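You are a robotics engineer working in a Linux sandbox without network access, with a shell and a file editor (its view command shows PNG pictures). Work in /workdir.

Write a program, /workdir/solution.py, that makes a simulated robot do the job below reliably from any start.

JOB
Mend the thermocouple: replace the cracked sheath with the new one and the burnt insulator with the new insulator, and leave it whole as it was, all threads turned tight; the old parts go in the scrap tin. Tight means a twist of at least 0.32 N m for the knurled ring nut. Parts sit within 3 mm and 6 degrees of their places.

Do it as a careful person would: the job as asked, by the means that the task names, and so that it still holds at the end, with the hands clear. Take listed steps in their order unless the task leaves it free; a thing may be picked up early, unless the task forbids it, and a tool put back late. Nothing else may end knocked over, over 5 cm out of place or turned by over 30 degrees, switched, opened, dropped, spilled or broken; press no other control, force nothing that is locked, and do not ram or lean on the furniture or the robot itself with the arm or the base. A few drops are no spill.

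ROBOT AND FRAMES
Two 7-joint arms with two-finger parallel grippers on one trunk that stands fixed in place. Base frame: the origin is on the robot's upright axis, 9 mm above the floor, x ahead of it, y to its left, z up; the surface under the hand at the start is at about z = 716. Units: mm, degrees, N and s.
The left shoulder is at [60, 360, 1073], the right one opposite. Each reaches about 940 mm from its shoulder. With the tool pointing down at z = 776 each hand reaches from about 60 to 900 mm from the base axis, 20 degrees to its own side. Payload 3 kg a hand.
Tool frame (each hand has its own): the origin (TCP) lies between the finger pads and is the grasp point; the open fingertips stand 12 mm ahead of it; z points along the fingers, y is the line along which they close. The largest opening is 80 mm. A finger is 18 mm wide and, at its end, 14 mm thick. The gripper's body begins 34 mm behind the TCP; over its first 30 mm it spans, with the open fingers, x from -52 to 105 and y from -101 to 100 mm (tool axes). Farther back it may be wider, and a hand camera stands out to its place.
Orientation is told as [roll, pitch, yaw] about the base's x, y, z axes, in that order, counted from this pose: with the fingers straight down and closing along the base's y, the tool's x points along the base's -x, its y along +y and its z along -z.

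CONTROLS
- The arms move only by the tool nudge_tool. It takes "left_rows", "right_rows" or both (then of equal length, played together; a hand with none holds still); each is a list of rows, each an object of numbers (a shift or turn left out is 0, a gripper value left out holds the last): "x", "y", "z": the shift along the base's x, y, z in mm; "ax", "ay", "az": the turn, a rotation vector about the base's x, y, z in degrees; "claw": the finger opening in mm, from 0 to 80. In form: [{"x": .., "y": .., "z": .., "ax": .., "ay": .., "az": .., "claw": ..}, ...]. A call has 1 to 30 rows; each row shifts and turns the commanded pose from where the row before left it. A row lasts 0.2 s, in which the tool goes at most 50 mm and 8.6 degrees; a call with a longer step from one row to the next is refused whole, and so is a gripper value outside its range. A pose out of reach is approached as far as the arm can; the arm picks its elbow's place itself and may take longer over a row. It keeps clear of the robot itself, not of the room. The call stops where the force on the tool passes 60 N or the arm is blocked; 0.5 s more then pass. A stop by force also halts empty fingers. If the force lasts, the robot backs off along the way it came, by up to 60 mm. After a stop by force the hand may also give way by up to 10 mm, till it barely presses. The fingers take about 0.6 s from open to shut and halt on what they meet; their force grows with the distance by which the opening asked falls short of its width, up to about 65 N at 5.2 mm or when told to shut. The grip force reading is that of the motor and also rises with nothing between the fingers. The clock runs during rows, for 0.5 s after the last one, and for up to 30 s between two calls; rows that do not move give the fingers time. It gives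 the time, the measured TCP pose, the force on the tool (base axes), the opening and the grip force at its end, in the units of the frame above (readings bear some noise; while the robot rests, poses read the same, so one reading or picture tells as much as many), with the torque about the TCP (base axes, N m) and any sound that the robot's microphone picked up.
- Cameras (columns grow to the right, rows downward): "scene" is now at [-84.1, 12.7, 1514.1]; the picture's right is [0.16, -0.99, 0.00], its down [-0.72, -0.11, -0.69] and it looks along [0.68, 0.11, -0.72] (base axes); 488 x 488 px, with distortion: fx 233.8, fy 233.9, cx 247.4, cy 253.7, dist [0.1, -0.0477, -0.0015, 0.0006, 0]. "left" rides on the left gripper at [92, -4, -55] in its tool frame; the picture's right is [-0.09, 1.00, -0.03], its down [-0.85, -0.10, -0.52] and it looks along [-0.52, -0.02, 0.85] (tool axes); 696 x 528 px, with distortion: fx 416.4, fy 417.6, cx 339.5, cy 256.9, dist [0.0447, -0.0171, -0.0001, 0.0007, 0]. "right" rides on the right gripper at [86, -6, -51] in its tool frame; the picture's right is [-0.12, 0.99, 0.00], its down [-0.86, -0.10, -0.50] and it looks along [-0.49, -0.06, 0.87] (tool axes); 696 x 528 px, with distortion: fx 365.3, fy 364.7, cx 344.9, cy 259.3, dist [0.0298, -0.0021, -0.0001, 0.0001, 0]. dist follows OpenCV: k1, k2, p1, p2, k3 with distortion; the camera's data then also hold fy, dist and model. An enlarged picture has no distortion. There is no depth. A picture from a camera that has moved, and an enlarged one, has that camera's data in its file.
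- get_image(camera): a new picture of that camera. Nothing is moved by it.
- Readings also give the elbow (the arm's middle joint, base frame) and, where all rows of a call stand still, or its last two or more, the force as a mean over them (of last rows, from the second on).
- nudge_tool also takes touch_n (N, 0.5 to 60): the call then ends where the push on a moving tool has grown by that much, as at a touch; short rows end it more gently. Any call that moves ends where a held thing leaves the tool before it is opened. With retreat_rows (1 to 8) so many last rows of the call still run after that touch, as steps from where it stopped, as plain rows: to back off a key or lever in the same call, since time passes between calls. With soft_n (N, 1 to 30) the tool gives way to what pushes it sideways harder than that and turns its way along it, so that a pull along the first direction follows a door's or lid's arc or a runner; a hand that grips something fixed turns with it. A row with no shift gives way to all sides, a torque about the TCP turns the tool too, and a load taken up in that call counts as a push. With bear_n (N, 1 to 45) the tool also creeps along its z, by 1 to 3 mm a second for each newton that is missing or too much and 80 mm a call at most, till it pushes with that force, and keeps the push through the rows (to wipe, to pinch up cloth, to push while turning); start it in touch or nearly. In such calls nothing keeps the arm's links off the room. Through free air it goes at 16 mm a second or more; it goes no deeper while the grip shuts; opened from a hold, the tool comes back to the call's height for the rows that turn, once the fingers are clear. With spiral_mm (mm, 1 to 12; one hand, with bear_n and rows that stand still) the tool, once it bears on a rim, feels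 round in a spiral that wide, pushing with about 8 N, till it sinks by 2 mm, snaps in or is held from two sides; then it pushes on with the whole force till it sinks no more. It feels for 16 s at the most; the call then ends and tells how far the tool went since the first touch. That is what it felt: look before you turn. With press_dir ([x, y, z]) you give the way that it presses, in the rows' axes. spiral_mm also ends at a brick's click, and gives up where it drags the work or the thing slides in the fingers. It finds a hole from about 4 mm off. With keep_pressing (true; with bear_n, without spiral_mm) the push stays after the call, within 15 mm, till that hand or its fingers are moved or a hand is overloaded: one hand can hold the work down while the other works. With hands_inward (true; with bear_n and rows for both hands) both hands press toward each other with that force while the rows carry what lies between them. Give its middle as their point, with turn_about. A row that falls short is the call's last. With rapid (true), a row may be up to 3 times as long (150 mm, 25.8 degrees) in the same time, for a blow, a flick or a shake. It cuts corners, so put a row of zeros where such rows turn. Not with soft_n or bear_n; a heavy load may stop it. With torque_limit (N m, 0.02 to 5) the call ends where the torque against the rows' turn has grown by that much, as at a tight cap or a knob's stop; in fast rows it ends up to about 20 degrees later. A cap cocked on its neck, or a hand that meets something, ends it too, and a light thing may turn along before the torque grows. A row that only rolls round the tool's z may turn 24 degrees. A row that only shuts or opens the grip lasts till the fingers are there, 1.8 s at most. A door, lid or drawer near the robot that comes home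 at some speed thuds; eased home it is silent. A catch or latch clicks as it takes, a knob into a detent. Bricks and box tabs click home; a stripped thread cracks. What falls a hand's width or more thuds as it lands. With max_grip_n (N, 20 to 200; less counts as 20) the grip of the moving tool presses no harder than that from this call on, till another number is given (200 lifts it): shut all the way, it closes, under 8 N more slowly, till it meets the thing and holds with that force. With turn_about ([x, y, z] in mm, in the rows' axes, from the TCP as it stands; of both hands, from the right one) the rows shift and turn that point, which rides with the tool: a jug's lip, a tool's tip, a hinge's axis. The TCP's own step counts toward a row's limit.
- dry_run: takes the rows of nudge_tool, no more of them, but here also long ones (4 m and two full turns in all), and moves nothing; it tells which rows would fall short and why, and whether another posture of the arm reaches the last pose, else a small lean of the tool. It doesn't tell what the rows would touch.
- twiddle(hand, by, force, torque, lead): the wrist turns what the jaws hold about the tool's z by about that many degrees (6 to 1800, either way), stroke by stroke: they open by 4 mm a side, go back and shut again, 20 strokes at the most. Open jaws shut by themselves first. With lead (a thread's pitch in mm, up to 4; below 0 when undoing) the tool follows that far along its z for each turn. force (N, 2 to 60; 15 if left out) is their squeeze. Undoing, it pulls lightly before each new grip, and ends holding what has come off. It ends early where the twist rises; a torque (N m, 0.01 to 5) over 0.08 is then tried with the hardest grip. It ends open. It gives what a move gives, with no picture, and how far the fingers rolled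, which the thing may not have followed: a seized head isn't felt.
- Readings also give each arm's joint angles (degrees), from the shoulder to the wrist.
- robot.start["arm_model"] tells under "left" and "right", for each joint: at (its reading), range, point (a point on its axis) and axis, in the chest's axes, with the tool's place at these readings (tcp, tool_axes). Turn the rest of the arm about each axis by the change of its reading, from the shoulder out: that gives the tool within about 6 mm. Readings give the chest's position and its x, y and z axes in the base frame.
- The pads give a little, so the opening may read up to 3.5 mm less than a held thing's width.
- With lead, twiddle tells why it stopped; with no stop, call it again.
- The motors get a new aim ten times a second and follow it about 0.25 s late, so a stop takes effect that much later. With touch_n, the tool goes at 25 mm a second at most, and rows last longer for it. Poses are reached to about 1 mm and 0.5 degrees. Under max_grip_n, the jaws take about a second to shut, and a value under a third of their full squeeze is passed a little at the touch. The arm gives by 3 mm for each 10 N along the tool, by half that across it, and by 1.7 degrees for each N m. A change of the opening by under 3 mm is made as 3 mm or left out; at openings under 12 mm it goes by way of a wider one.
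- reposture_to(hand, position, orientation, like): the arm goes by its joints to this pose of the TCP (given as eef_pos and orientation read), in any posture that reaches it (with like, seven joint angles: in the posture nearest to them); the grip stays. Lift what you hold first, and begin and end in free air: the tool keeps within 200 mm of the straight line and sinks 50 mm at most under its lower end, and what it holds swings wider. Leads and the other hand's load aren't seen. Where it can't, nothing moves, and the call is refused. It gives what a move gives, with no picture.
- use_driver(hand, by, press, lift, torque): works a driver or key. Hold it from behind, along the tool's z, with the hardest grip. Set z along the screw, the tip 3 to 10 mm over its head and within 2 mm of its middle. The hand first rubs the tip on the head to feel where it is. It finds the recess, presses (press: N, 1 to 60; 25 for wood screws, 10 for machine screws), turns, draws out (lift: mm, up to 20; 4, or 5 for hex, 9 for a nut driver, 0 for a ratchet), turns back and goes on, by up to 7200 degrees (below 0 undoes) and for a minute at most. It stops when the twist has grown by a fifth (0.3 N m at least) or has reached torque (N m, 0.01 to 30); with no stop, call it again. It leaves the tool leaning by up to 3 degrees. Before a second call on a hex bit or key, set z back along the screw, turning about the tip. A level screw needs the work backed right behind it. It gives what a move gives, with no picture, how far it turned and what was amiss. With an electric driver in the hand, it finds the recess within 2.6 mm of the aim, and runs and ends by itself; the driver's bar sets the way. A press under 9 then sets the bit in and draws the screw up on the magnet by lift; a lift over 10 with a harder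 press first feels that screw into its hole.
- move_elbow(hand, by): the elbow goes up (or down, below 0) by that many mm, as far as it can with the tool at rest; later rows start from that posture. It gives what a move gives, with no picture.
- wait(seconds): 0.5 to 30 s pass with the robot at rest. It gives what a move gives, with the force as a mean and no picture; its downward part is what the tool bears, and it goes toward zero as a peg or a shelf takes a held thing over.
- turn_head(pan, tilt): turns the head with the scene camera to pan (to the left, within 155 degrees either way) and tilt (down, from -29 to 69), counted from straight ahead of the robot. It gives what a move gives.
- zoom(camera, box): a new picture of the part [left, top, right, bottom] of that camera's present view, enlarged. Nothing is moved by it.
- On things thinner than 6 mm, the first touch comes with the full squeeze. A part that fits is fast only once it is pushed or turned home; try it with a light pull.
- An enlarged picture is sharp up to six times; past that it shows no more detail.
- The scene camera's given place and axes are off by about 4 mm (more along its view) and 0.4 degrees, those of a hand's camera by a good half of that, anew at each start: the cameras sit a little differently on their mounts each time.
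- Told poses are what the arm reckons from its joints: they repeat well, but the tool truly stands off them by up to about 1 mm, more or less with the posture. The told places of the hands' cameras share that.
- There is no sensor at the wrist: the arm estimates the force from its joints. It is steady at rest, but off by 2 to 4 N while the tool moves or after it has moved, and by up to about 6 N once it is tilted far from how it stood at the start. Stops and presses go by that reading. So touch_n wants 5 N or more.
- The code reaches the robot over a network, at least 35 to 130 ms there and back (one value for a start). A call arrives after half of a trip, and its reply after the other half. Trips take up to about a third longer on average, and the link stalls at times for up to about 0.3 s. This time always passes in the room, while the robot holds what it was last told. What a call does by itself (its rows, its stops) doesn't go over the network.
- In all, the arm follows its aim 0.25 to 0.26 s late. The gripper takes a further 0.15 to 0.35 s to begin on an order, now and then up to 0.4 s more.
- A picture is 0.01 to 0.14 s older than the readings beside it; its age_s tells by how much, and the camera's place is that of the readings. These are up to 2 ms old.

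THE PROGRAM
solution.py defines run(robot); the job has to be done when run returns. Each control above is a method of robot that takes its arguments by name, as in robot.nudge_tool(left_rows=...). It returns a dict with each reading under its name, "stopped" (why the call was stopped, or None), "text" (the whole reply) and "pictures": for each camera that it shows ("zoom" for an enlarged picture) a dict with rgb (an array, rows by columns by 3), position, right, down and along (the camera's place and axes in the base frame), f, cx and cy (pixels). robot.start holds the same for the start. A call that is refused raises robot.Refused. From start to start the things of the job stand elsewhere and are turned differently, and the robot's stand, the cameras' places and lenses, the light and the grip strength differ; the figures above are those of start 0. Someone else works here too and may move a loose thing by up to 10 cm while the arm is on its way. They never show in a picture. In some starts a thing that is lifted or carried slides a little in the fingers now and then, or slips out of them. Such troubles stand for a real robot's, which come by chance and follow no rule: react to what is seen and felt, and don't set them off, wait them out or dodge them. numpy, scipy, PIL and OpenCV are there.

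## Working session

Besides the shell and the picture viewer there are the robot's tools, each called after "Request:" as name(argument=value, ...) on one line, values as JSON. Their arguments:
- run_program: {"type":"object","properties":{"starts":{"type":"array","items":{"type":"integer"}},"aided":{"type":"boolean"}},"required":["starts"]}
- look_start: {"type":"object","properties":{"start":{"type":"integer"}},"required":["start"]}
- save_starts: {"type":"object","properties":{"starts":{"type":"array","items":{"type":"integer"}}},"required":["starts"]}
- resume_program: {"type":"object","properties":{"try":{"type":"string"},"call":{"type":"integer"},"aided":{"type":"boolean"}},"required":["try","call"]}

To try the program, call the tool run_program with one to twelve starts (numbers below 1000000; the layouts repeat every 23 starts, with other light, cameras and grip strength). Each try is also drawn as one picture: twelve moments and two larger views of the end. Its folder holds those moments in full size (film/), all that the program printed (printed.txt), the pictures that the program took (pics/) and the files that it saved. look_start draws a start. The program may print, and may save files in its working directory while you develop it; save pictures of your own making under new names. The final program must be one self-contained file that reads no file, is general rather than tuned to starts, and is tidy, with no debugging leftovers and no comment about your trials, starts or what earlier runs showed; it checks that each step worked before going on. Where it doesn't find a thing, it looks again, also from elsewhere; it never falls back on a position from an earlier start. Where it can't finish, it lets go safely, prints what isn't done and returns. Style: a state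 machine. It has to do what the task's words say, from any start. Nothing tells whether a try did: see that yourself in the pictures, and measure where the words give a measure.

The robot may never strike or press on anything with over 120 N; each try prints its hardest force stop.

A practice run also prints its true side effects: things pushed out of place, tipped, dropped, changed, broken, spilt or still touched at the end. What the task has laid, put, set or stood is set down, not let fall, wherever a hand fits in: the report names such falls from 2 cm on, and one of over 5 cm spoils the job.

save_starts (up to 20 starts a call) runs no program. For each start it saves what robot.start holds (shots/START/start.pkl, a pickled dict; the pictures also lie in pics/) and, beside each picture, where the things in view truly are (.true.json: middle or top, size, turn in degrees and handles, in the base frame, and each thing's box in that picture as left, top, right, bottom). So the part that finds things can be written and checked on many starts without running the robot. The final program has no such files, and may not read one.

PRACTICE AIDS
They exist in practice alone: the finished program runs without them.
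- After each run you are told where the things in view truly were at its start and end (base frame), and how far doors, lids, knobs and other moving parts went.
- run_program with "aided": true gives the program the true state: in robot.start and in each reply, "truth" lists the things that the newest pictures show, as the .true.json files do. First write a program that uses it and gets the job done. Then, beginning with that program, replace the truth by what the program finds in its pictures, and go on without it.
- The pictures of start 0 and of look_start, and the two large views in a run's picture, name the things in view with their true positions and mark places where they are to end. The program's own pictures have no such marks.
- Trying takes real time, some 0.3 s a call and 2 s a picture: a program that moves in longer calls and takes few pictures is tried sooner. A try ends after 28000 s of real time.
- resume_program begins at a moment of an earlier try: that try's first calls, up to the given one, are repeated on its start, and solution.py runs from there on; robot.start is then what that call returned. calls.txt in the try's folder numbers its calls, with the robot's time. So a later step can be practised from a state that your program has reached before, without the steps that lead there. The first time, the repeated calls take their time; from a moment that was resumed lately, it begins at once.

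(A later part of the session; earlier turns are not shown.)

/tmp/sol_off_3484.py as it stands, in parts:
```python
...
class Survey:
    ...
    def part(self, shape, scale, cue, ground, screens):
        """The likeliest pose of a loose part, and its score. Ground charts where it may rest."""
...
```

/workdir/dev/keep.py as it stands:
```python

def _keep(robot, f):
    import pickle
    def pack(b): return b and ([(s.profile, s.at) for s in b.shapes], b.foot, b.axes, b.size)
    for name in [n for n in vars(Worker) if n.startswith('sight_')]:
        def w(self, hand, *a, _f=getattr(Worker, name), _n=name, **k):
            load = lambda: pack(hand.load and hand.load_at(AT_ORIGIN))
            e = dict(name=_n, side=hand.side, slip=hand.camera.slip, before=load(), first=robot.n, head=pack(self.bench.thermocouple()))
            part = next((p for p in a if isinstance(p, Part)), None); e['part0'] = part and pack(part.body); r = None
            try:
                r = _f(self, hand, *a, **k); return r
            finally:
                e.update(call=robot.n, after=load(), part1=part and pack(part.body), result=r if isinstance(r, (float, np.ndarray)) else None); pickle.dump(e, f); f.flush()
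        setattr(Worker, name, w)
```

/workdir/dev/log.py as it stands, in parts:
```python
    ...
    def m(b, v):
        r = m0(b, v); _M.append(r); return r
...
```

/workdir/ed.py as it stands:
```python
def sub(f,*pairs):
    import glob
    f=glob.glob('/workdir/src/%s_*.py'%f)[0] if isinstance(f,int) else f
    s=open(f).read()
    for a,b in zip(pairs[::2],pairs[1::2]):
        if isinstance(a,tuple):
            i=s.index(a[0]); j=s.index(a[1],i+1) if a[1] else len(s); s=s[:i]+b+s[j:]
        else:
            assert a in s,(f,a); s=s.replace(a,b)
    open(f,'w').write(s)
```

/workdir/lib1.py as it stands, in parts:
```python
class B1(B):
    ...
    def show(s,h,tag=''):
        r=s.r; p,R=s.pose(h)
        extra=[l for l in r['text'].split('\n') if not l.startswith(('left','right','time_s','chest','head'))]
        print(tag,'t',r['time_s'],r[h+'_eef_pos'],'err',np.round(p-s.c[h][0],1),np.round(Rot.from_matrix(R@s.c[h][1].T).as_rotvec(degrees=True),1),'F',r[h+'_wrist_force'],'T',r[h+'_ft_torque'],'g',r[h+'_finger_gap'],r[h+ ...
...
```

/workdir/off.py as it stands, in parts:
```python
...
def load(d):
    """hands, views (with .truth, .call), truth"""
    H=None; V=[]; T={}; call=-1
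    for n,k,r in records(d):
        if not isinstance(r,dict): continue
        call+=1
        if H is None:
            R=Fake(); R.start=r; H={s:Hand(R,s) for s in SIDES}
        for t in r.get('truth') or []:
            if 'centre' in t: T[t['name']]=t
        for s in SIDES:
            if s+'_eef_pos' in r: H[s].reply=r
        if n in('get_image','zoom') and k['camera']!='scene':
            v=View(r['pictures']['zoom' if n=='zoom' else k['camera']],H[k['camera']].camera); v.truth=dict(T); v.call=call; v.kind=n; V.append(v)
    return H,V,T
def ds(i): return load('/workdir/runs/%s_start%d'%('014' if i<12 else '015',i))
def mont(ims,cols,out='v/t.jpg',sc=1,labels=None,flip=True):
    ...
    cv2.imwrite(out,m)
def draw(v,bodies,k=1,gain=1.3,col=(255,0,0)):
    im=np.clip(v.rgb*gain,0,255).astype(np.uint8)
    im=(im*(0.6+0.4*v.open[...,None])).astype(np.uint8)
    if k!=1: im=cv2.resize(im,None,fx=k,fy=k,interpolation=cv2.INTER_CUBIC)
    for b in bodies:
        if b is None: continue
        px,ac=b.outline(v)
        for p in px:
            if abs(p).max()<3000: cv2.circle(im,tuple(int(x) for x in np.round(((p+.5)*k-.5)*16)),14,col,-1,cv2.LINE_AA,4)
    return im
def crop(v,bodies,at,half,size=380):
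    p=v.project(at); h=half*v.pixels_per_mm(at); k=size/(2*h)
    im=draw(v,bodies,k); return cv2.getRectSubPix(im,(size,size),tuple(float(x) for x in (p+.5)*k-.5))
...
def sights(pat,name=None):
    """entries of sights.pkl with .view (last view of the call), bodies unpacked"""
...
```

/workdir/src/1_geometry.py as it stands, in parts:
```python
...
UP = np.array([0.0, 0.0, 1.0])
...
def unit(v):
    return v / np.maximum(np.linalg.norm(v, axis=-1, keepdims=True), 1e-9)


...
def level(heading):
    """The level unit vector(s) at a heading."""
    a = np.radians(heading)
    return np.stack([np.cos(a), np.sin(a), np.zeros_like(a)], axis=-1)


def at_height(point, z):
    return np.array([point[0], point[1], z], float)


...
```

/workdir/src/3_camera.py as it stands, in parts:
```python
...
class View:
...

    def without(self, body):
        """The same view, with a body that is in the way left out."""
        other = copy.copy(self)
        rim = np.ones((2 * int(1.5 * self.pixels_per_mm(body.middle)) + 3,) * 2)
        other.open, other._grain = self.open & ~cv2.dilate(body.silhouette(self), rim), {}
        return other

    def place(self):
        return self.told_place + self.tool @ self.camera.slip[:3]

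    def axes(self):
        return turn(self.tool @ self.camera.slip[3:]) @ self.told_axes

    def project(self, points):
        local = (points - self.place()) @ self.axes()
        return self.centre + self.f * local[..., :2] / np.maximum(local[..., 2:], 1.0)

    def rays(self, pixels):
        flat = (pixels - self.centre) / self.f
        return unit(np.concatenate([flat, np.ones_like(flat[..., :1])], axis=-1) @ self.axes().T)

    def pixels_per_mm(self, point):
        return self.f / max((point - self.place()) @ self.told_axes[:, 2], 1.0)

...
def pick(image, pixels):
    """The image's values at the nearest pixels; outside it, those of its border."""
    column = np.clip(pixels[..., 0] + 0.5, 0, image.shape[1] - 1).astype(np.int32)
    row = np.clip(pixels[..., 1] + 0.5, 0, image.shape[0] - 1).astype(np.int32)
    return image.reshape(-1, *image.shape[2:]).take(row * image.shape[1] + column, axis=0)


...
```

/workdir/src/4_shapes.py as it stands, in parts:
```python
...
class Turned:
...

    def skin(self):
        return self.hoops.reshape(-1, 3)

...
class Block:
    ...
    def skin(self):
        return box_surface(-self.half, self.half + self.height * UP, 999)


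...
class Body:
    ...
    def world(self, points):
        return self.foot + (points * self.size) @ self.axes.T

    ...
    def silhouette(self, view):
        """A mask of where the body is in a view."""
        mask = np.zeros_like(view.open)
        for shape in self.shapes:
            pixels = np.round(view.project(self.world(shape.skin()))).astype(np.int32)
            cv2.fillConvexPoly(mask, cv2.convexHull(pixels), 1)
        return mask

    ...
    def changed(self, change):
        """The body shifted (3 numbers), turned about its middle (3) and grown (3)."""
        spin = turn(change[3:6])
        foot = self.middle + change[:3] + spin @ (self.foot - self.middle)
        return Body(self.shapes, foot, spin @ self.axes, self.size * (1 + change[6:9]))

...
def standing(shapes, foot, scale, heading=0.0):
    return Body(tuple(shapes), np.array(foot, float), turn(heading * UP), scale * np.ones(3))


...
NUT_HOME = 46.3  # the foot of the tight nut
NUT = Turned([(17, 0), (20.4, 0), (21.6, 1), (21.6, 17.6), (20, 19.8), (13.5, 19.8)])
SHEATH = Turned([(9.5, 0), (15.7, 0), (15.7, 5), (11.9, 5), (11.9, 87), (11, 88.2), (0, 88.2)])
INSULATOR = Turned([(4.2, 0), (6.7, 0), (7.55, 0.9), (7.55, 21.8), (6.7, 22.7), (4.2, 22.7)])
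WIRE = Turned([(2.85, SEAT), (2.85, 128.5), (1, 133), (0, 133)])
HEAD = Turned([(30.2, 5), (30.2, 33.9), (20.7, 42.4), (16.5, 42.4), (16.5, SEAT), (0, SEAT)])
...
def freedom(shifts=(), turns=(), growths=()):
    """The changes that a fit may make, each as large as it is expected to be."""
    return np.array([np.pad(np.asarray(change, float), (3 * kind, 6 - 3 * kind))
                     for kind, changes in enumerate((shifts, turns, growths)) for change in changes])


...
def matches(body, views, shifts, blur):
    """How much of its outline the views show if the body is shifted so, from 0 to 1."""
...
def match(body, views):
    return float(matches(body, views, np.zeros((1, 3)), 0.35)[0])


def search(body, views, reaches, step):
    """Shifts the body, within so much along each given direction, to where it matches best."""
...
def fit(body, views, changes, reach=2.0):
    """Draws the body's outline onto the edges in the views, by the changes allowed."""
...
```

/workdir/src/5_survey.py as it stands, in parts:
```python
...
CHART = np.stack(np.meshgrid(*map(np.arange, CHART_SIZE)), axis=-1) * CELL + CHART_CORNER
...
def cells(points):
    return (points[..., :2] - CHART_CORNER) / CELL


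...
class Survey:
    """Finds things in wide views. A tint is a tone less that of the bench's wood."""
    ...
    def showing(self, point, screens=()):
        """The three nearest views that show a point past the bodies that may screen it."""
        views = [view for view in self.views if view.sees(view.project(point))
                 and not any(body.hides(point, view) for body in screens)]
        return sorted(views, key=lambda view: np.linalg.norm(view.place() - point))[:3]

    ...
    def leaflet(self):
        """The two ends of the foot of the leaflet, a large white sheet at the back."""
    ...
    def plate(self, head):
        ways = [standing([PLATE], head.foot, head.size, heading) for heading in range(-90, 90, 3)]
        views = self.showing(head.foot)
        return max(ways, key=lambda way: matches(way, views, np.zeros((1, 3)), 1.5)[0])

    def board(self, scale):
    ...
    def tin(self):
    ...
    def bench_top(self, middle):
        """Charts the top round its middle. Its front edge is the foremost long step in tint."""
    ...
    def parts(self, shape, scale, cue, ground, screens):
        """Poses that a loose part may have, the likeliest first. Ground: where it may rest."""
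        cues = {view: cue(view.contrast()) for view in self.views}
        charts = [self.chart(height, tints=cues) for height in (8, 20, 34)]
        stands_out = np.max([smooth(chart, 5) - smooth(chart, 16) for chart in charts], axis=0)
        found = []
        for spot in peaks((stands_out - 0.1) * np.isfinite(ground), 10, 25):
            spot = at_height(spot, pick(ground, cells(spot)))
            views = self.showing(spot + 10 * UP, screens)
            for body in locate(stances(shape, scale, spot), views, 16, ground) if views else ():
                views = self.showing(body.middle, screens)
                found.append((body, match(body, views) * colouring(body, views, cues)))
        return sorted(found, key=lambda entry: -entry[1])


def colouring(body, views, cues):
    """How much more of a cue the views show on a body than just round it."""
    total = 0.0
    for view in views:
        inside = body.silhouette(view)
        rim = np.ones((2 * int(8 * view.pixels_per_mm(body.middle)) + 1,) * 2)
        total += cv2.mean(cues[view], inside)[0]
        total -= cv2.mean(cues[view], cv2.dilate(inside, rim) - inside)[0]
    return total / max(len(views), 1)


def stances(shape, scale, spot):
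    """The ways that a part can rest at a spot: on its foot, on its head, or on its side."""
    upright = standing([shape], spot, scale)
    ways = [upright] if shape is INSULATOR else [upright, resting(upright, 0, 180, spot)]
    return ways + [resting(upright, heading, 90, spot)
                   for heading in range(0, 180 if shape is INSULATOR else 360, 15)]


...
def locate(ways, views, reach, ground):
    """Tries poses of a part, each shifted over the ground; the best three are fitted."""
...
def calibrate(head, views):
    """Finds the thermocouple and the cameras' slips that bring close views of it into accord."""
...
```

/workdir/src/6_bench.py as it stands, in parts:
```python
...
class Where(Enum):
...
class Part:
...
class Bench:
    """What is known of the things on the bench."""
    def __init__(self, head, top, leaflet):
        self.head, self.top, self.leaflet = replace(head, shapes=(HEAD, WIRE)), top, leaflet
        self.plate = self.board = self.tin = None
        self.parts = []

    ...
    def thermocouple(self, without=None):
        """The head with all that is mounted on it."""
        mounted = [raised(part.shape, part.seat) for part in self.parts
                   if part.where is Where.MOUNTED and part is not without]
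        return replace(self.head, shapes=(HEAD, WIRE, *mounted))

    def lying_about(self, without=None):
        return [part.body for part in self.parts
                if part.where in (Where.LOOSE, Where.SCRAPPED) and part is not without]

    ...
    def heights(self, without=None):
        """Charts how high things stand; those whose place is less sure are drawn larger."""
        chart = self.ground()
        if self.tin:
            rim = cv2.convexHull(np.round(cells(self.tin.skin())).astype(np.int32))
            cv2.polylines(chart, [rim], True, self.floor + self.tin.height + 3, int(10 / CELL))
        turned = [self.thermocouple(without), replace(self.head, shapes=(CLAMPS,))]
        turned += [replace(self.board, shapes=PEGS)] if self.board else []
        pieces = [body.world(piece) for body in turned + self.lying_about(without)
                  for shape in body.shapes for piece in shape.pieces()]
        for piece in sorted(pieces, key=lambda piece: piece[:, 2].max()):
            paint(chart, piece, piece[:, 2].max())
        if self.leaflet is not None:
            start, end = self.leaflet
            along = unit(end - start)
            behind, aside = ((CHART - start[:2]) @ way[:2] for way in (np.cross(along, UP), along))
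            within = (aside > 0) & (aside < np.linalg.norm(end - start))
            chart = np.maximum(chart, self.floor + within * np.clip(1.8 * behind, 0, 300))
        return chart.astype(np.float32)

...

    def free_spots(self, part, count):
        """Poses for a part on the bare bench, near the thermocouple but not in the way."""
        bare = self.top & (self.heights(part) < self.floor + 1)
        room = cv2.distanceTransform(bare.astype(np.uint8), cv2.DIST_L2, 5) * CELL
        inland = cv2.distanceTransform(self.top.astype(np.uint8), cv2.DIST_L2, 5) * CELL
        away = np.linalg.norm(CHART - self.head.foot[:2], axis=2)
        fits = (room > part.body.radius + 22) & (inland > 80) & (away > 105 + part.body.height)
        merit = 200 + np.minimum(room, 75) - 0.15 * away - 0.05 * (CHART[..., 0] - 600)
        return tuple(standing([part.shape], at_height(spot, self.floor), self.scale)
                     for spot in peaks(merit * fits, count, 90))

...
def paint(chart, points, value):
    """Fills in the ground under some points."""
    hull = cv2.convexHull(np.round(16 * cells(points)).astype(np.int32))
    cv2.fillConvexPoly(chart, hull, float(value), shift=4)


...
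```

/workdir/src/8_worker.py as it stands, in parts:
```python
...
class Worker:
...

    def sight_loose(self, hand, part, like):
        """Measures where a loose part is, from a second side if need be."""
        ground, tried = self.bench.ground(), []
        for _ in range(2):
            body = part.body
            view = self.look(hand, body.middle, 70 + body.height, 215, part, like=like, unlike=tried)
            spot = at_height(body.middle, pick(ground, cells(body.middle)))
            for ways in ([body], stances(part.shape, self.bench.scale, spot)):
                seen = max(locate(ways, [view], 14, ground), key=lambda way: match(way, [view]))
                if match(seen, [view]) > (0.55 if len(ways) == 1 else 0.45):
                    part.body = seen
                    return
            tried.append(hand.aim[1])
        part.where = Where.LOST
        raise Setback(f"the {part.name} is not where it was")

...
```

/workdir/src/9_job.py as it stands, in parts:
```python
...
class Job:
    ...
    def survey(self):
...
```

View /workdir/v/t.jpg

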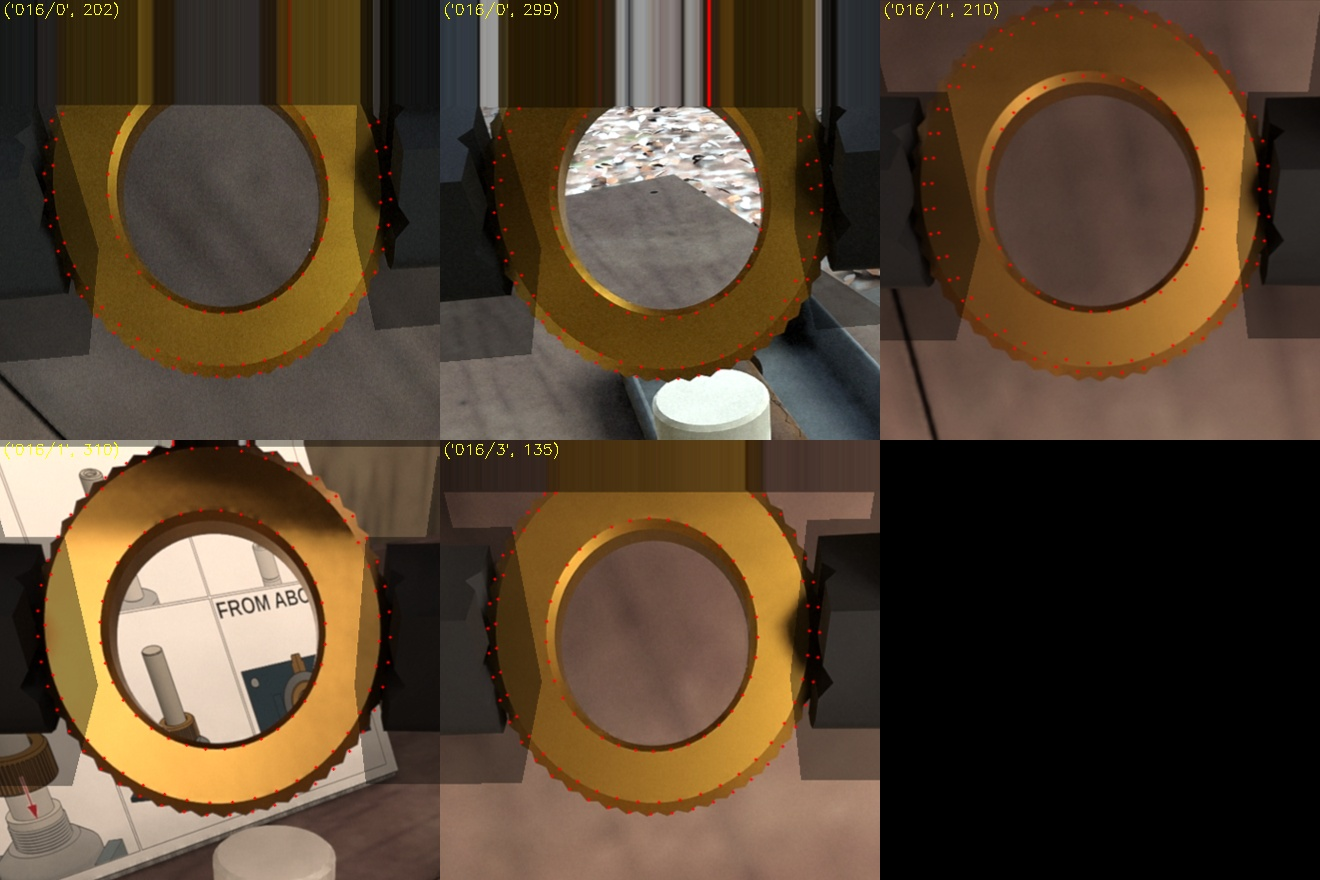

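```bash
cd /workdir && cat > t1.py <<'E'
from off import *
ims=[];lab=[]
for o in sights('016*','sight_load'):
    v=o.view
    if o.before.radius<20 and o.call not in(275,169,184,240): 
        p=v.project(o.before.middle); ims.append(crop(v,[o.after],o.before.middle,18 if o.before.radius<10 else 50,330)); lab.append((o.run,o.call))
mont(ims,4,labels=lab)
E
sed -i 's/gain=1.3,col/gain=1.0,col/' off.py; ./py t1.py; cat prof.py
```

```text
from off import *
def profile_step(items,shapes,fixed):
    """items: (body, view). Joint LSQ over profile vertices with per-view pose marginalised."""
    verts=[(j,k) for j,s in enumerate(shapes) for k in range(len(s.profile))]; n=2*len(verts)
    Hs=np.eye(n)*20.; g=np.zeros(n); out=[]
    for i,(j,k) in enumerate(verts):
        P=shapes[j].profile
        for c in (0,1):
            if (j,k,c) in fixed: Hs[2*i+c,2*i+c]+=1e7
            if k and abs(P[k,c]-P[k-1,c])<0.03:
                e=np.zeros(n); e[2*i+c]=1; e[2*i-2+c]=-1; Hs+=1e7*np.outer(e,e)
    ch=freedom(3*np.eye(3),0.3*np.eye(3)[:2])
    for b,v in items:
        b=fit(replace(b,shapes=tuple(shapes)),[v],ch,1.2); out.append((b,v))
        e=b.edges(v); px,ac=b.outline(v,e); f=v.pixels_per_mm(b.middle)
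        miss,cl=nearest_edges(v,px,ac,max(.6*f,1.5)); miss/=f; w=cl*v.sees(px)/(1+(miss/.3)**2)
        rh=np.column_stack([np.hypot(*e[0][:,:2].T),e[0][:,2]]); J=np.zeros((len(px),n))
        dr=((v.project(b.world(e[0]+.1*unit(e[0]*[1,1,0])))-px)*ac).sum(1)/.1/f
        dh=((v.project(b.world(e[0]+.1*UP))-px)*ac).sum(1)/.1/f
        done=np.zeros(len(px),bool)
        for i,(j,k) in enumerate(verts):
            if k==0: continue
            A,B=shapes[j].profile[k-1:k+1]; t=np.clip((rh-A)@(B-A)/((B-A)@(B-A)),0,1)
            m=(np.linalg.norm(A+t[:,None]*(B-A)-rh,axis=1)<1e-3)&~done; done|=m
            J[m,2*i]=(t*dr)[m];J[m,2*i+1]=(t*dh)[m];J[m,2*i-2]=((1-t)*dr)[m];J[m,2*i-1]=((1-t)*dh)[m]
        K=np.array([((v.project(b.changed(.01*c).world(e[0]))-px)*ac).sum(1)/.01/f for c in ch]).T
        Ki=np.linalg.inv(K.T*w@K+np.eye(len(ch))); X=J.T*w@K
        Hs+=J.T*w@J-X@Ki@X.T; g+=J.T*w@miss-X@Ki@(K.T*w@miss)
    d=np.linalg.solve(Hs,g).reshape(-1,2); new=[];i=0
    for s in shapes: new.append(Turned(np.maximum(s.profile+1.5*d[i:i+len(s.profile)],[0,-9]))); i+=len(s.profile)
    return out,new
if __name__=='__main__':
    A,B,C=[],[],[]
    for i in range(0,23,2):
        H,V,T=ds(i)
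        tz=T['scrap tin']['foot_top_z'][0]; N=at_height(T['knurled ring nut']['centre'],tz); s=T['peg board']['size'][0]/189
        print(i,s,T['leaflet']['size'],T['sheath']['size'],T['peg board']['size'],T['scrap tin']['size'])
        for v in V[6:-2]: A.append((search(standing(WHOLE,N,s),[v],6*v.axes().T[:2],.7)[0],v))
        for L,n,sh,v in((B,'sheath',SHEATH,V[-2]),(C,'insulator',INSULATOR,V[-1])):
            L.append((search(standing([sh],at_height(T[n]['centre'],T[n]['foot_top_z'][0]),s),[v],6*v.axes().T[:2],.7)[0],v))
        for v in V: v._grain.clear(); v._blurred.clear()
    for L,sh,fx in((A,list(WHOLE),{(1,2,0),(1,5,1)}),(B,[SHEATH],{(0,0,1),(0,6,1)}),(C,[INSULATOR],{(0,0,1),(0,5,1)})):
        L0=L
        for it in range(5):
            L,sh=profile_step(L,sh,fx)
            for b,v in L: v._blurred.clear()
        for s in sh: print(s.profile.round(2).tolist())
        r=np.array([np.linalg.norm(b.middle-v.place())/np.linalg.norm(b0.middle-v.place()) for (b,v),(b0,_) in zip(L,L0)]); print('distance ratio',r.mean(),r.std())
```

View /workdir/v/t.jpg

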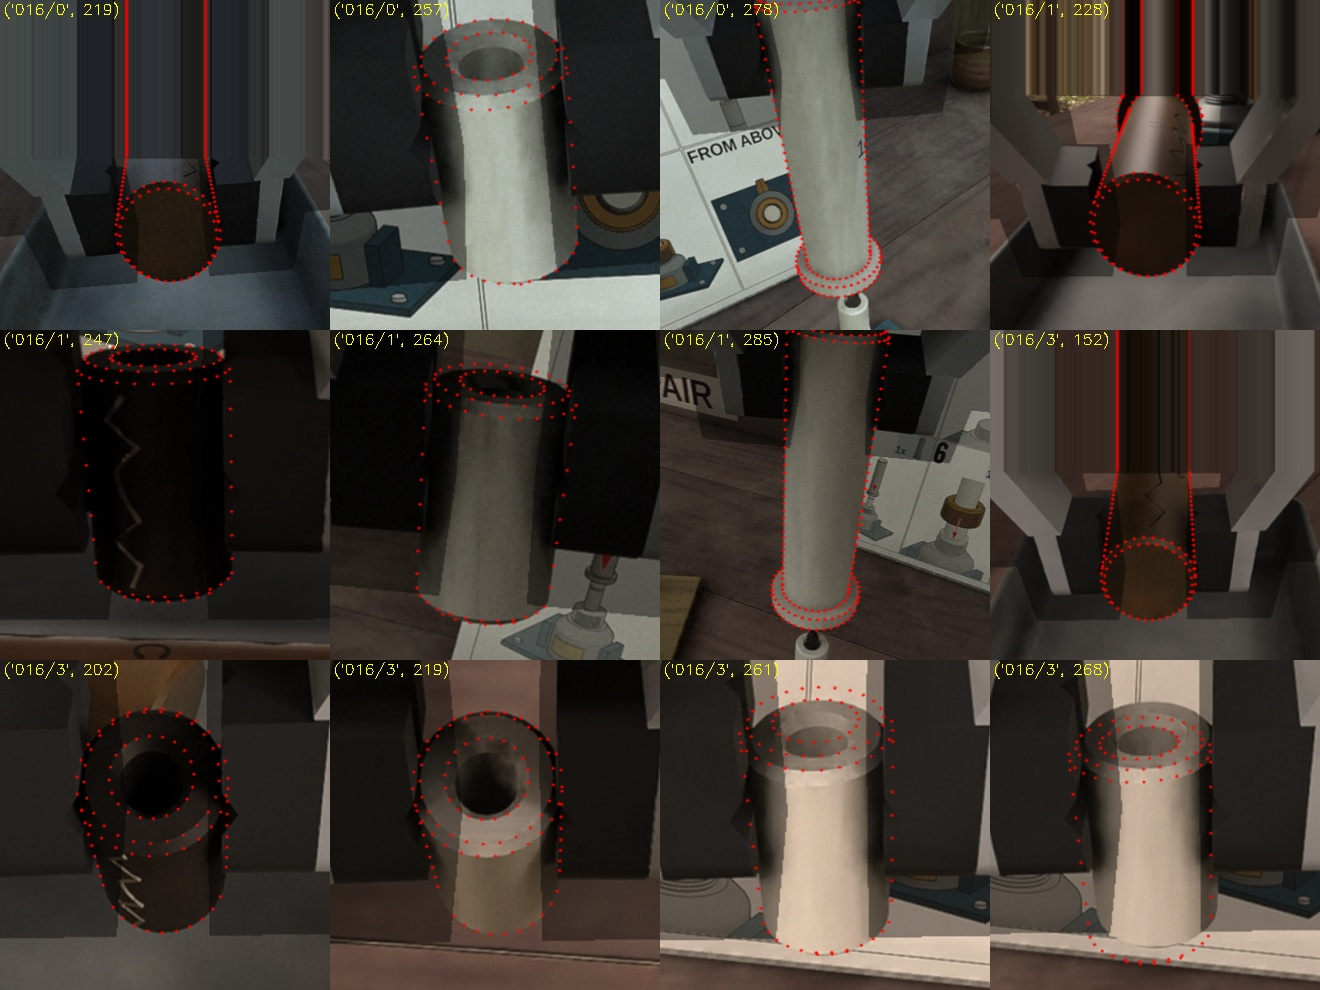

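```bash
cd /workdir && cat > t2.py <<'E'
from off import *
H,V,T=load('runs/016_start2')
wide=[v for v in V if v.kind=='get_image' and v.call<=33]; zs=[v for v in V if v.kind=='zoom']
head=Survey(wide[:6],720).thermocouple(); s=Survey(wide[:6],head.foot[2]); b=Bench(head,s.bench_top(head.foot),s.leaflet())
head=calibrate(head,zs); s=Survey(wide,head.foot[2]); b.head=replace(head,shapes=b.head.shapes)
b.plate,b.board,b.tin=s.plate(head),s.board(b.scale),s.tin()
print(head.foot,b.scale,b.board and b.board.foot,T['peg board'],T['sheath'])
ground=np.where(b.top&(b.heights()<b.floor+40),b.ground(),np.inf)
for body,sc in s.parts(SHEATH,b.scale,white,ground,[b.thermocouple()])[:4]: print(body.foot,body.tilt,sc)
t=standing([SHEATH],at_height(T['sheath']['centre'],b.floor+13.5*b.scale),b.scale)
vs=s.showing(t.middle); print(match(t,vs),[v.call for v in vs])
mont([draw(v,[t]) for v in wide],3,sc=.6,labels=[v.call for v in wide])
E
./py t2.py
```

```text
[754.76  49.4  722.64] 1.0677130737400484 [618.81 202.16 722.64] {'name': 'peg board', 'centre': [618.0, 202.0, 736.0], 'size': [204.0, 132.0, 33.0], 'yaw': -83.0, 'tilt': 0, 'foot_top_z': [720.0, 753.0]} {'name': 'sheath', 'centre': [636.0, 199.0, 782.0], 'size': [34.0, 32.0, 95.0], 'yaw': -148.0, 'tilt': 0, 'foot_top_z': [734.0, 830.0]}
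[959.73 -96.02 737.93] 89.99999999999999 0.15475129287799613
[968.76 235.68 736.86] 89.99999999999999 0.12736891165260203
[969.29 235.89 736.68] 89.99999999999999 0.12619232794828503
[971.65 334.66 738.  ] 89.99999999999999 0.12257824424149184
0.4726580127340848 [27, 33, 12]
```

View /workdir/v/t.jpg

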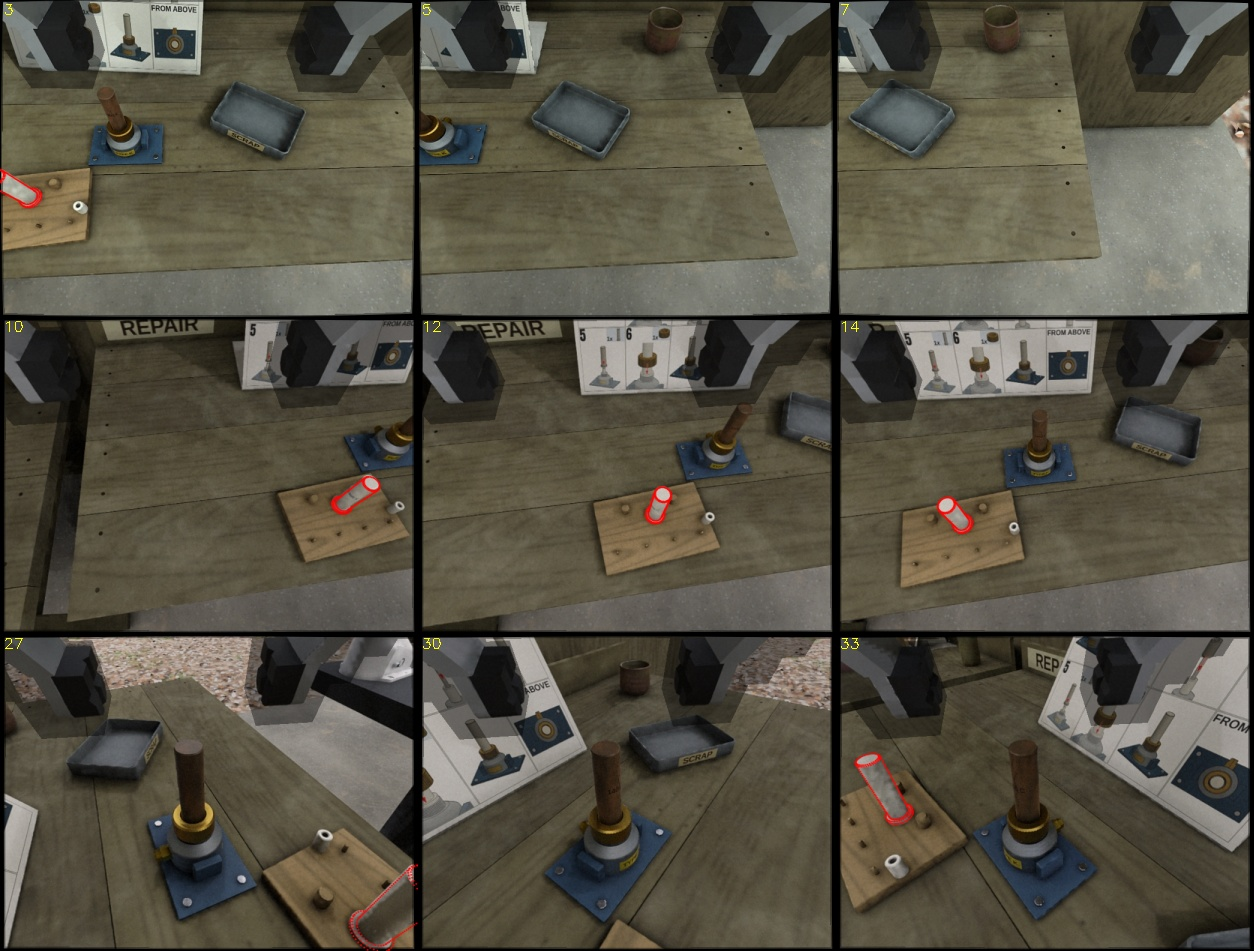

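```bash
cd /workdir
python - <<'E'
from ed import sub
sub(4,
('class Turned:','        self.normals'),'''class Turned:
    """A turned shape. Its profile is a list of (radius, height), from the foot up the outside;
    its bore, if it has one, is listed likewise."""

    def __init__(self, profile, at=(0.0, 0.0), bore=()):
        self.profile, self.bore = np.array(profile, float), np.reshape(bore, (-1, 2))
        self.at = at_height(at, 0)
        self.radius, self.height = self.profile.max(axis=0)
''',
'''        for (r0, h0), (r1, h1), (across, up) in zip''','''        for r, h in self.bore:
            angles = np.linspace(0, 360, int(10 * np.sqrt(r)), endpoint=False)
            points.append(r * level(angles) + h * UP)
            directions.append(level(angles + 90))
        for (r0, h0), (r1, h1), (across, up) in zip''',
('        share = (self.rings[:, 1]','    def skin'),'''
        def misses(rings):
            share = (rings[:, 1] - points[:, 2:]) / (sight[:, 2:] + 1e-9)
            passes = points[:, None, :2] + share[..., None] * sight[:, None, :2]
            return (np.linalg.norm(passes, axis=2) - rings[:, 0]) * (share > 1e-4)

        hidden = (misses(self.rings) < -0.1).any(axis=1)
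        in_bore = np.linalg.norm(points[:, :2], axis=1) < self.bore[:, 0].max(initial=-1) + 0.05
        return hidden & (~in_bore | (misses(self.bore) > 0.05).any(axis=1))

''',
('NUT = Turned','SHEATH = '),'''NUT = Turned([(17, 0), (20.4, 0), (21.6, 1), (21.6, 17.6), (20, 19.8), (13.5, 19.8)],
             bore=[(12.6, 14.4), (12.6, 18.9)])
''',
('INSULATOR = Turned','WIRE = '),'''INSULATOR = Turned([(4.2, 0), (6.7, 0), (7.55, 0.9), (7.55, 21.8), (6.7, 22.7), (4.2, 22.7)],
                   bore=[(3.2, 1), (3.2, 21.7)])
''',
'return Turned(shape.profile + [0, by])','return Turned(shape.profile + [0, by], bore=shape.bore + [0, by])')
E
cat > t1.py <<'E'
from off import *
# radial offset of the picture's edges from candidate bore rings, with the pose fitted across the sight only
O=[o for o in sights('016*') if o.name in('sight_load','sight_loose')]
for shape,cands in((NUT,[[(r,h0),(r,h1)] for r in(12.4,12.6,12.8) for h0,h1 in((14.4,18.9),(15.5,18.9),(16.5,18.9),(15.5,18.4),(15.5,19.2))]),(INSULATOR,[[(r,d),(r,22.7-d)] for r in(3.0,3.2,3.4) for d in(.6,1,1.4,1.8)])):
    L=[(o.part1 or o.before,o.view) for o in O if (o.part1 or o.before).shapes[0] is shape]
    for b,v in L: v.open[:]=cv2.erode(np.ones_like(v.open),np.ones((7,7)),borderValue=0)
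    for c in [()]+cands:
        s=Turned(shape.profile,bore=c); m=[]
        for b,v in L:
            b=replace(b,shapes=(s,)); a=v.axes().T
            b=search(b,[v],3*a[:2],.5)[0]; b=fit(b,[v],freedom(np.eye(3)),1); m.append(matches(b,[v],np.zeros((1,3)),.15)[0])
        print(c,'%.3f'%np.mean(m),len(m))
E
./py t1.py
```

```text
() 0.550 7
[(12.4, 14.4), (12.4, 18.9)] 0.597 7
[(12.4, 15.5), (12.4, 18.9)] 0.603 7
[(12.4, 16.5), (12.4, 18.9)] 0.583 7
[(12.4, 15.5), (12.4, 18.4)] 0.585 7
[(12.4, 15.5), (12.4, 19.2)] 0.608 7
[(12.6, 14.4), (12.6, 18.9)] 0.628 7
[(12.6, 15.5), (12.6, 18.9)] 0.639 7
[(12.6, 16.5), (12.6, 18.9)] 0.595 7
[(12.6, 15.5), (12.6, 18.4)] 0.612 7
[(12.6, 15.5), (12.6, 19.2)] 0.642 7
[(12.8, 14.4), (12.8, 18.9)] 0.644 7
[(12.8, 15.5), (12.8, 18.9)] 0.597 7
[(12.8, 16.5), (12.8, 18.9)] 0.606 7
[(12.8, 15.5), (12.8, 18.4)] 0.614 7
[(12.8, 15.5), (12.8, 19.2)] 0.578 7
() 0.572 17
[(3.0, 0.6), (3.0, 22.099999999999998)] 0.552 17
[(3.0, 1), (3.0, 21.7)] 0.553 17
[(3.0, 1.4), (3.0, 21.3)] 0.524 17
[(3.0, 1.8), (3.0, 20.9)] 0.525 17
[(3.2, 0.6), (3.2, 22.099999999999998)] 0.562 17
[(3.2, 1), (3.2, 21.7)] 0.564 17
[(3.2, 1.4), (3.2, 21.3)] 0.536 17
[(3.2, 1.8), (3.2, 20.9)] 0.525 17
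[(3.4, 0.6), (3.4, 22.099999999999998)] 0.543 17
[(3.4, 1), (3.4, 21.7)] 0.550 17
[(3.4, 1.4), (3.4, 21.3)] 0.534 17
[(3.4, 1.8), (3.4, 20.9)] 0.525 17
```

```bash
cd /workdir && python - <<'E'
from ed import sub
sub(4,'bore=[(12.6, 14.4), (12.6, 18.9)]','bore=[(12.7, 15), (12.7, 19)]','bore=[(3.2, 1), (3.2, 21.7)]','bore=[(3.2, 0.9), (3.2, 21.8)]',
('        mask = np.zeros_like(view.open)\n        for shape','    def skin(self):\n        return self.world'),'''        def filled(points):
            pixels = np.round(view.project(self.world(points))).astype(np.int32)
            return cv2.fillConvexPoly(np.zeros_like(view.open), cv2.convexHull(pixels), 1)

        ring = level(np.arange(0.0, 360, 15))
        hole = [filled(r * ring + h * UP) for r, h in self.shapes[0].bore] or [0]
        solid = np.any([filled(shape.skin()) for shape in self.shapes], axis=0)
        return (solid & ~np.all(hole, axis=0)).astype(np.uint8)

''',
'WIRE = Turned','SHEATH_TIP = Turned([(11.9, 78), *SHEATH.profile[-3:]])\nWIRE = Turned')
open('src/4_shapes.py','a').write('''

def align(body, view, reach):
    """Fits a body across the line of sight only: one view tells little about its distance."""
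    sight = unit(body.middle - view.place())
    sideways = unit(np.cross(view.axes()[:, 1], sight))
    across = np.array([sideways, np.cross(sight, sideways)])
    return fit(search(body, [view], reach * across, 0.6)[0], [view], freedom(2 * across), 1)
''')
sub(3,('    def without(self, body):','    def place(self):'),'''    def without(self, body):
        """The same view, with a body that is in the way left out."""
        return self._opened(self.open & ~self.around(body, 0.8))

    def including(self, body):
        """The same view, with a body between the fingers not left out with them."""
        inner = cv2.erode(np.ones_like(self.open), np.ones((7, 7)), borderValue=0)
        return self._opened(self.open | self.around(body, 1.5) & inner)

    def _opened(self, mask):
        other = copy.copy(self)
        other.open, other._grain = mask, {}
        return other

    def around(self, body, margin):
        """A mask of a body and so many mm round it."""
        width = 2 * int(margin * self.pixels_per_mm(body.middle)) + 3
        return cv2.dilate(body.silhouette(self), np.ones((width, width)))

''')
sub(5,('def colouring','def stances'),'''def colouring(body, views, cue):
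    """How much more of a cue the views show on a body than just round it."""
    shares = []
    for view in views:
        on = (body.silhouette(view) & view.open) > 0
        off = ((view.around(body, 8) & view.open) > 0) & ~on
        if on.any() and off.any():
            ground = np.median(view.tone[off], axis=0)
            shares.append(cue(view.tone[on] - ground).mean() - cue(view.tone[off] - ground).mean())
    return np.mean(shares or 0.0)


''','colouring(body, views, cues)','colouring(body, views, cue)')
sub(6,('        self.head, self.top, self.leaflet','        self.plate'),'''        self.head, self.backdrop = replace(head, shapes=(HEAD, WIRE)), np.zeros(top.shape)
        if leaflet is not None:
            start, end = leaflet
            along = unit(end - start)
            behind, aside = ((CHART - start[:2]) @ way[:2] for way in (np.cross(along, UP), along))
            within = (aside > 0) & (aside < np.linalg.norm(end - start))
            self.backdrop = within * np.clip(1.8 * behind, 0, 300)
        self.top = top & (self.backdrop == 0)
''',
('        if self.leaflet is not None:\n            start, end = self.leaflet','    def free_spots'),'''        return np.maximum(chart, self.floor + self.backdrop).astype(np.float32)

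    def candidates(self, part, survey):
        """Where wide views seem to show a lost part, away from things whose places are known."""
        others = [body.changed(np.pad([0.2, 0.2, 0.03], (6, 0))) for body in self.lying_about()]
        screens, ground = [self.thermocouple(), *others], np.where(self.top, self.ground(), np.inf)
        for body in screens:
            paint(ground, body.skin(), np.inf)
        for body, score in survey.parts(part.shape, self.scale, part.cue, ground, screens):
            if score > 0.08 and np.isfinite(pick(ground, cells(body.middle))):
                paint(ground, body.skin(), np.inf)
                yield body

''')
E
cat > t_part.py <<'E'
from off import *
for i in list(range(23))[int(sys.argv[1])::2]+[102]*int(sys.argv[1]):
    H,V,T=ds(i) if i<99 else load('runs/016_start2')
    wide=[v for v in V if v.kind=='get_image' and v.call<=33]; zs=[v for v in V if v.kind=='zoom']
    head=Survey(wide[:6],720).thermocouple(); s=Survey(wide[:6],head.foot[2]); b=Bench(head,s.bench_top(head.foot),s.leaflet())
    head=calibrate(head,zs[:-2]); s=Survey(wide,head.foot[2]); b.head=replace(head,shapes=b.head.shapes)
    b.plate,b.board,b.tin=s.plate(head),s.board(b.scale),s.tin()
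    b.parts=[Part('n',NUT,brass,Where.MOUNTED,seat=NUT_HOME),Part('s',SHEATH,brown,Where.MOUNTED)]; out='%d'%i
    for n,sh,v in(('sheath',SHEATH,zs[-2]),('insulator',INSULATOR,zs[-1])):
        p=Part(n,sh,white,Where.LOST); C=list(b.candidates(p,s)); out+=' | '
        for c in C[:3]:
            vs=s.showing(c.middle,[b.thermocouple()]); out+=' d%.0f t%.0f %.2f*%.2f;'%(np.linalg.norm(c.middle-T[n]['centre']),c.tilt,match(c,vs),colouring(c,vs,white))
        if C:
            p.body,p.where=C[0],Where.LOOSE; b.parts.append(p)
            if i<99: z=locate([C[0]],[v],14,b.ground())[0]; out+=' zoom %.2f*%.2f'%(match(z,[v]),colouring(z,[v],white))
    print(out,flush=True)
E
./par t_part.py
```

```text
0 |  d6 t0 0.60*0.67; d40 t90 0.25*0.38; zoom 0.68*0.73 |  d5 t0 0.75*0.67; zoom 0.81*0.86
1 |  d1 t0 0.64*0.85; d41 t90 0.25*0.39; zoom 0.72*0.91 |  d2 t0 0.72*0.80; zoom 0.79*0.92
2 |  d1 t0 0.65*0.86; zoom 0.73*0.91 |  d1 t0 0.74*0.75; zoom 0.83*0.83
3 |  d2 t0 0.64*0.83; zoom 0.80*0.92 |  d2 t0 0.68*0.74; zoom 0.77*0.87
4 |  d2 t0 0.61*0.83; zoom 0.76*0.90 |  d2 t0 0.62*0.82; zoom 0.76*0.91
5 |  d3 t90 0.58*0.69; zoom 0.65*0.80 |  d2 t0 0.53*0.59; d12 t90 0.20*0.41; zoom 0.79*0.85
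6 |  d3 t0 0.56*0.77; zoom 0.72*0.88 |  d2 t0 0.58*0.83; zoom 0.79*0.87
7 |  d3 t0 0.68*0.87; zoom 0.75*0.87 |  d3 t0 0.56*0.79; zoom 0.75*0.81
8 |  d3 t0 0.53*0.76; zoom 0.67*0.75 |  d5 t0 0.60*0.79; zoom 0.76*0.86
9 |  d2 t0 0.59*0.83; d309 t90 0.26*0.52; zoom 0.74*0.89 |  d2 t0 0.49*0.57; zoom 0.80*0.90
10 |  d3 t0 0.59*0.81; d283 t90 0.27*0.34; zoom 0.75*0.79 |  d3 t0 0.59*0.83; zoom 0.74*0.92
11 |  d2 t0 0.66*0.86; zoom 0.78*0.91 |  d1 t0 0.68*0.85; zoom 0.79*0.91
12 |  d4 t0 0.58*0.80; d42 t90 0.26*0.44; zoom 0.74*0.87 |  d4 t0 0.62*0.75; zoom 0.76*0.87
13 |  d4 t0 0.66*0.81; zoom 0.72*0.86 |  d2 t0 0.63*0.84; zoom 0.77*0.81
14 |  d4 t0 0.67*0.83; zoom 0.72*0.91 |  d3 t0 0.76*0.83; zoom 0.82*0.90
15 |  d2 t0 0.65*0.79; zoom 0.75*0.79 |  d2 t0 0.59*0.73; d10 t90 0.27*0.43; zoom 0.80*0.91
16 |  d1 t0 0.69*0.80; zoom 0.74*0.91 |  d2 t0 0.79*0.68; zoom 0.82*0.88
17 |  d1 t0 0.64*0.82; zoom 0.73*0.88 |  d1 t0 0.54*0.69; zoom 0.79*0.82
18 |  d4 t0 0.56*0.77; zoom 0.72*0.85 |  d2 t0 0.76*0.79; zoom 0.79*0.87
19 |  d1 t0 0.65*0.85; zoom 0.75*0.90 |  d2 t90 0.38*0.76; zoom 0.63*0.91
20 |  d2 t0 0.66*0.88; zoom 0.76*0.91 |  d2 t0 0.52*0.71; zoom 0.77*0.80
21 |  d5 t0 0.51*0.79; zoom 0.69*0.91 |  d5 t0 0.79*0.75; zoom 0.80*0.89
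22 |  d2 t0 0.64*0.85; d41 t90 0.22*0.46; zoom 0.64*0.90 |  d2 t0 0.59*0.71; zoom 0.79*0.90
102 |  d2 t0 0.55*0.56; |  d2 t0 0.73*0.58;
```

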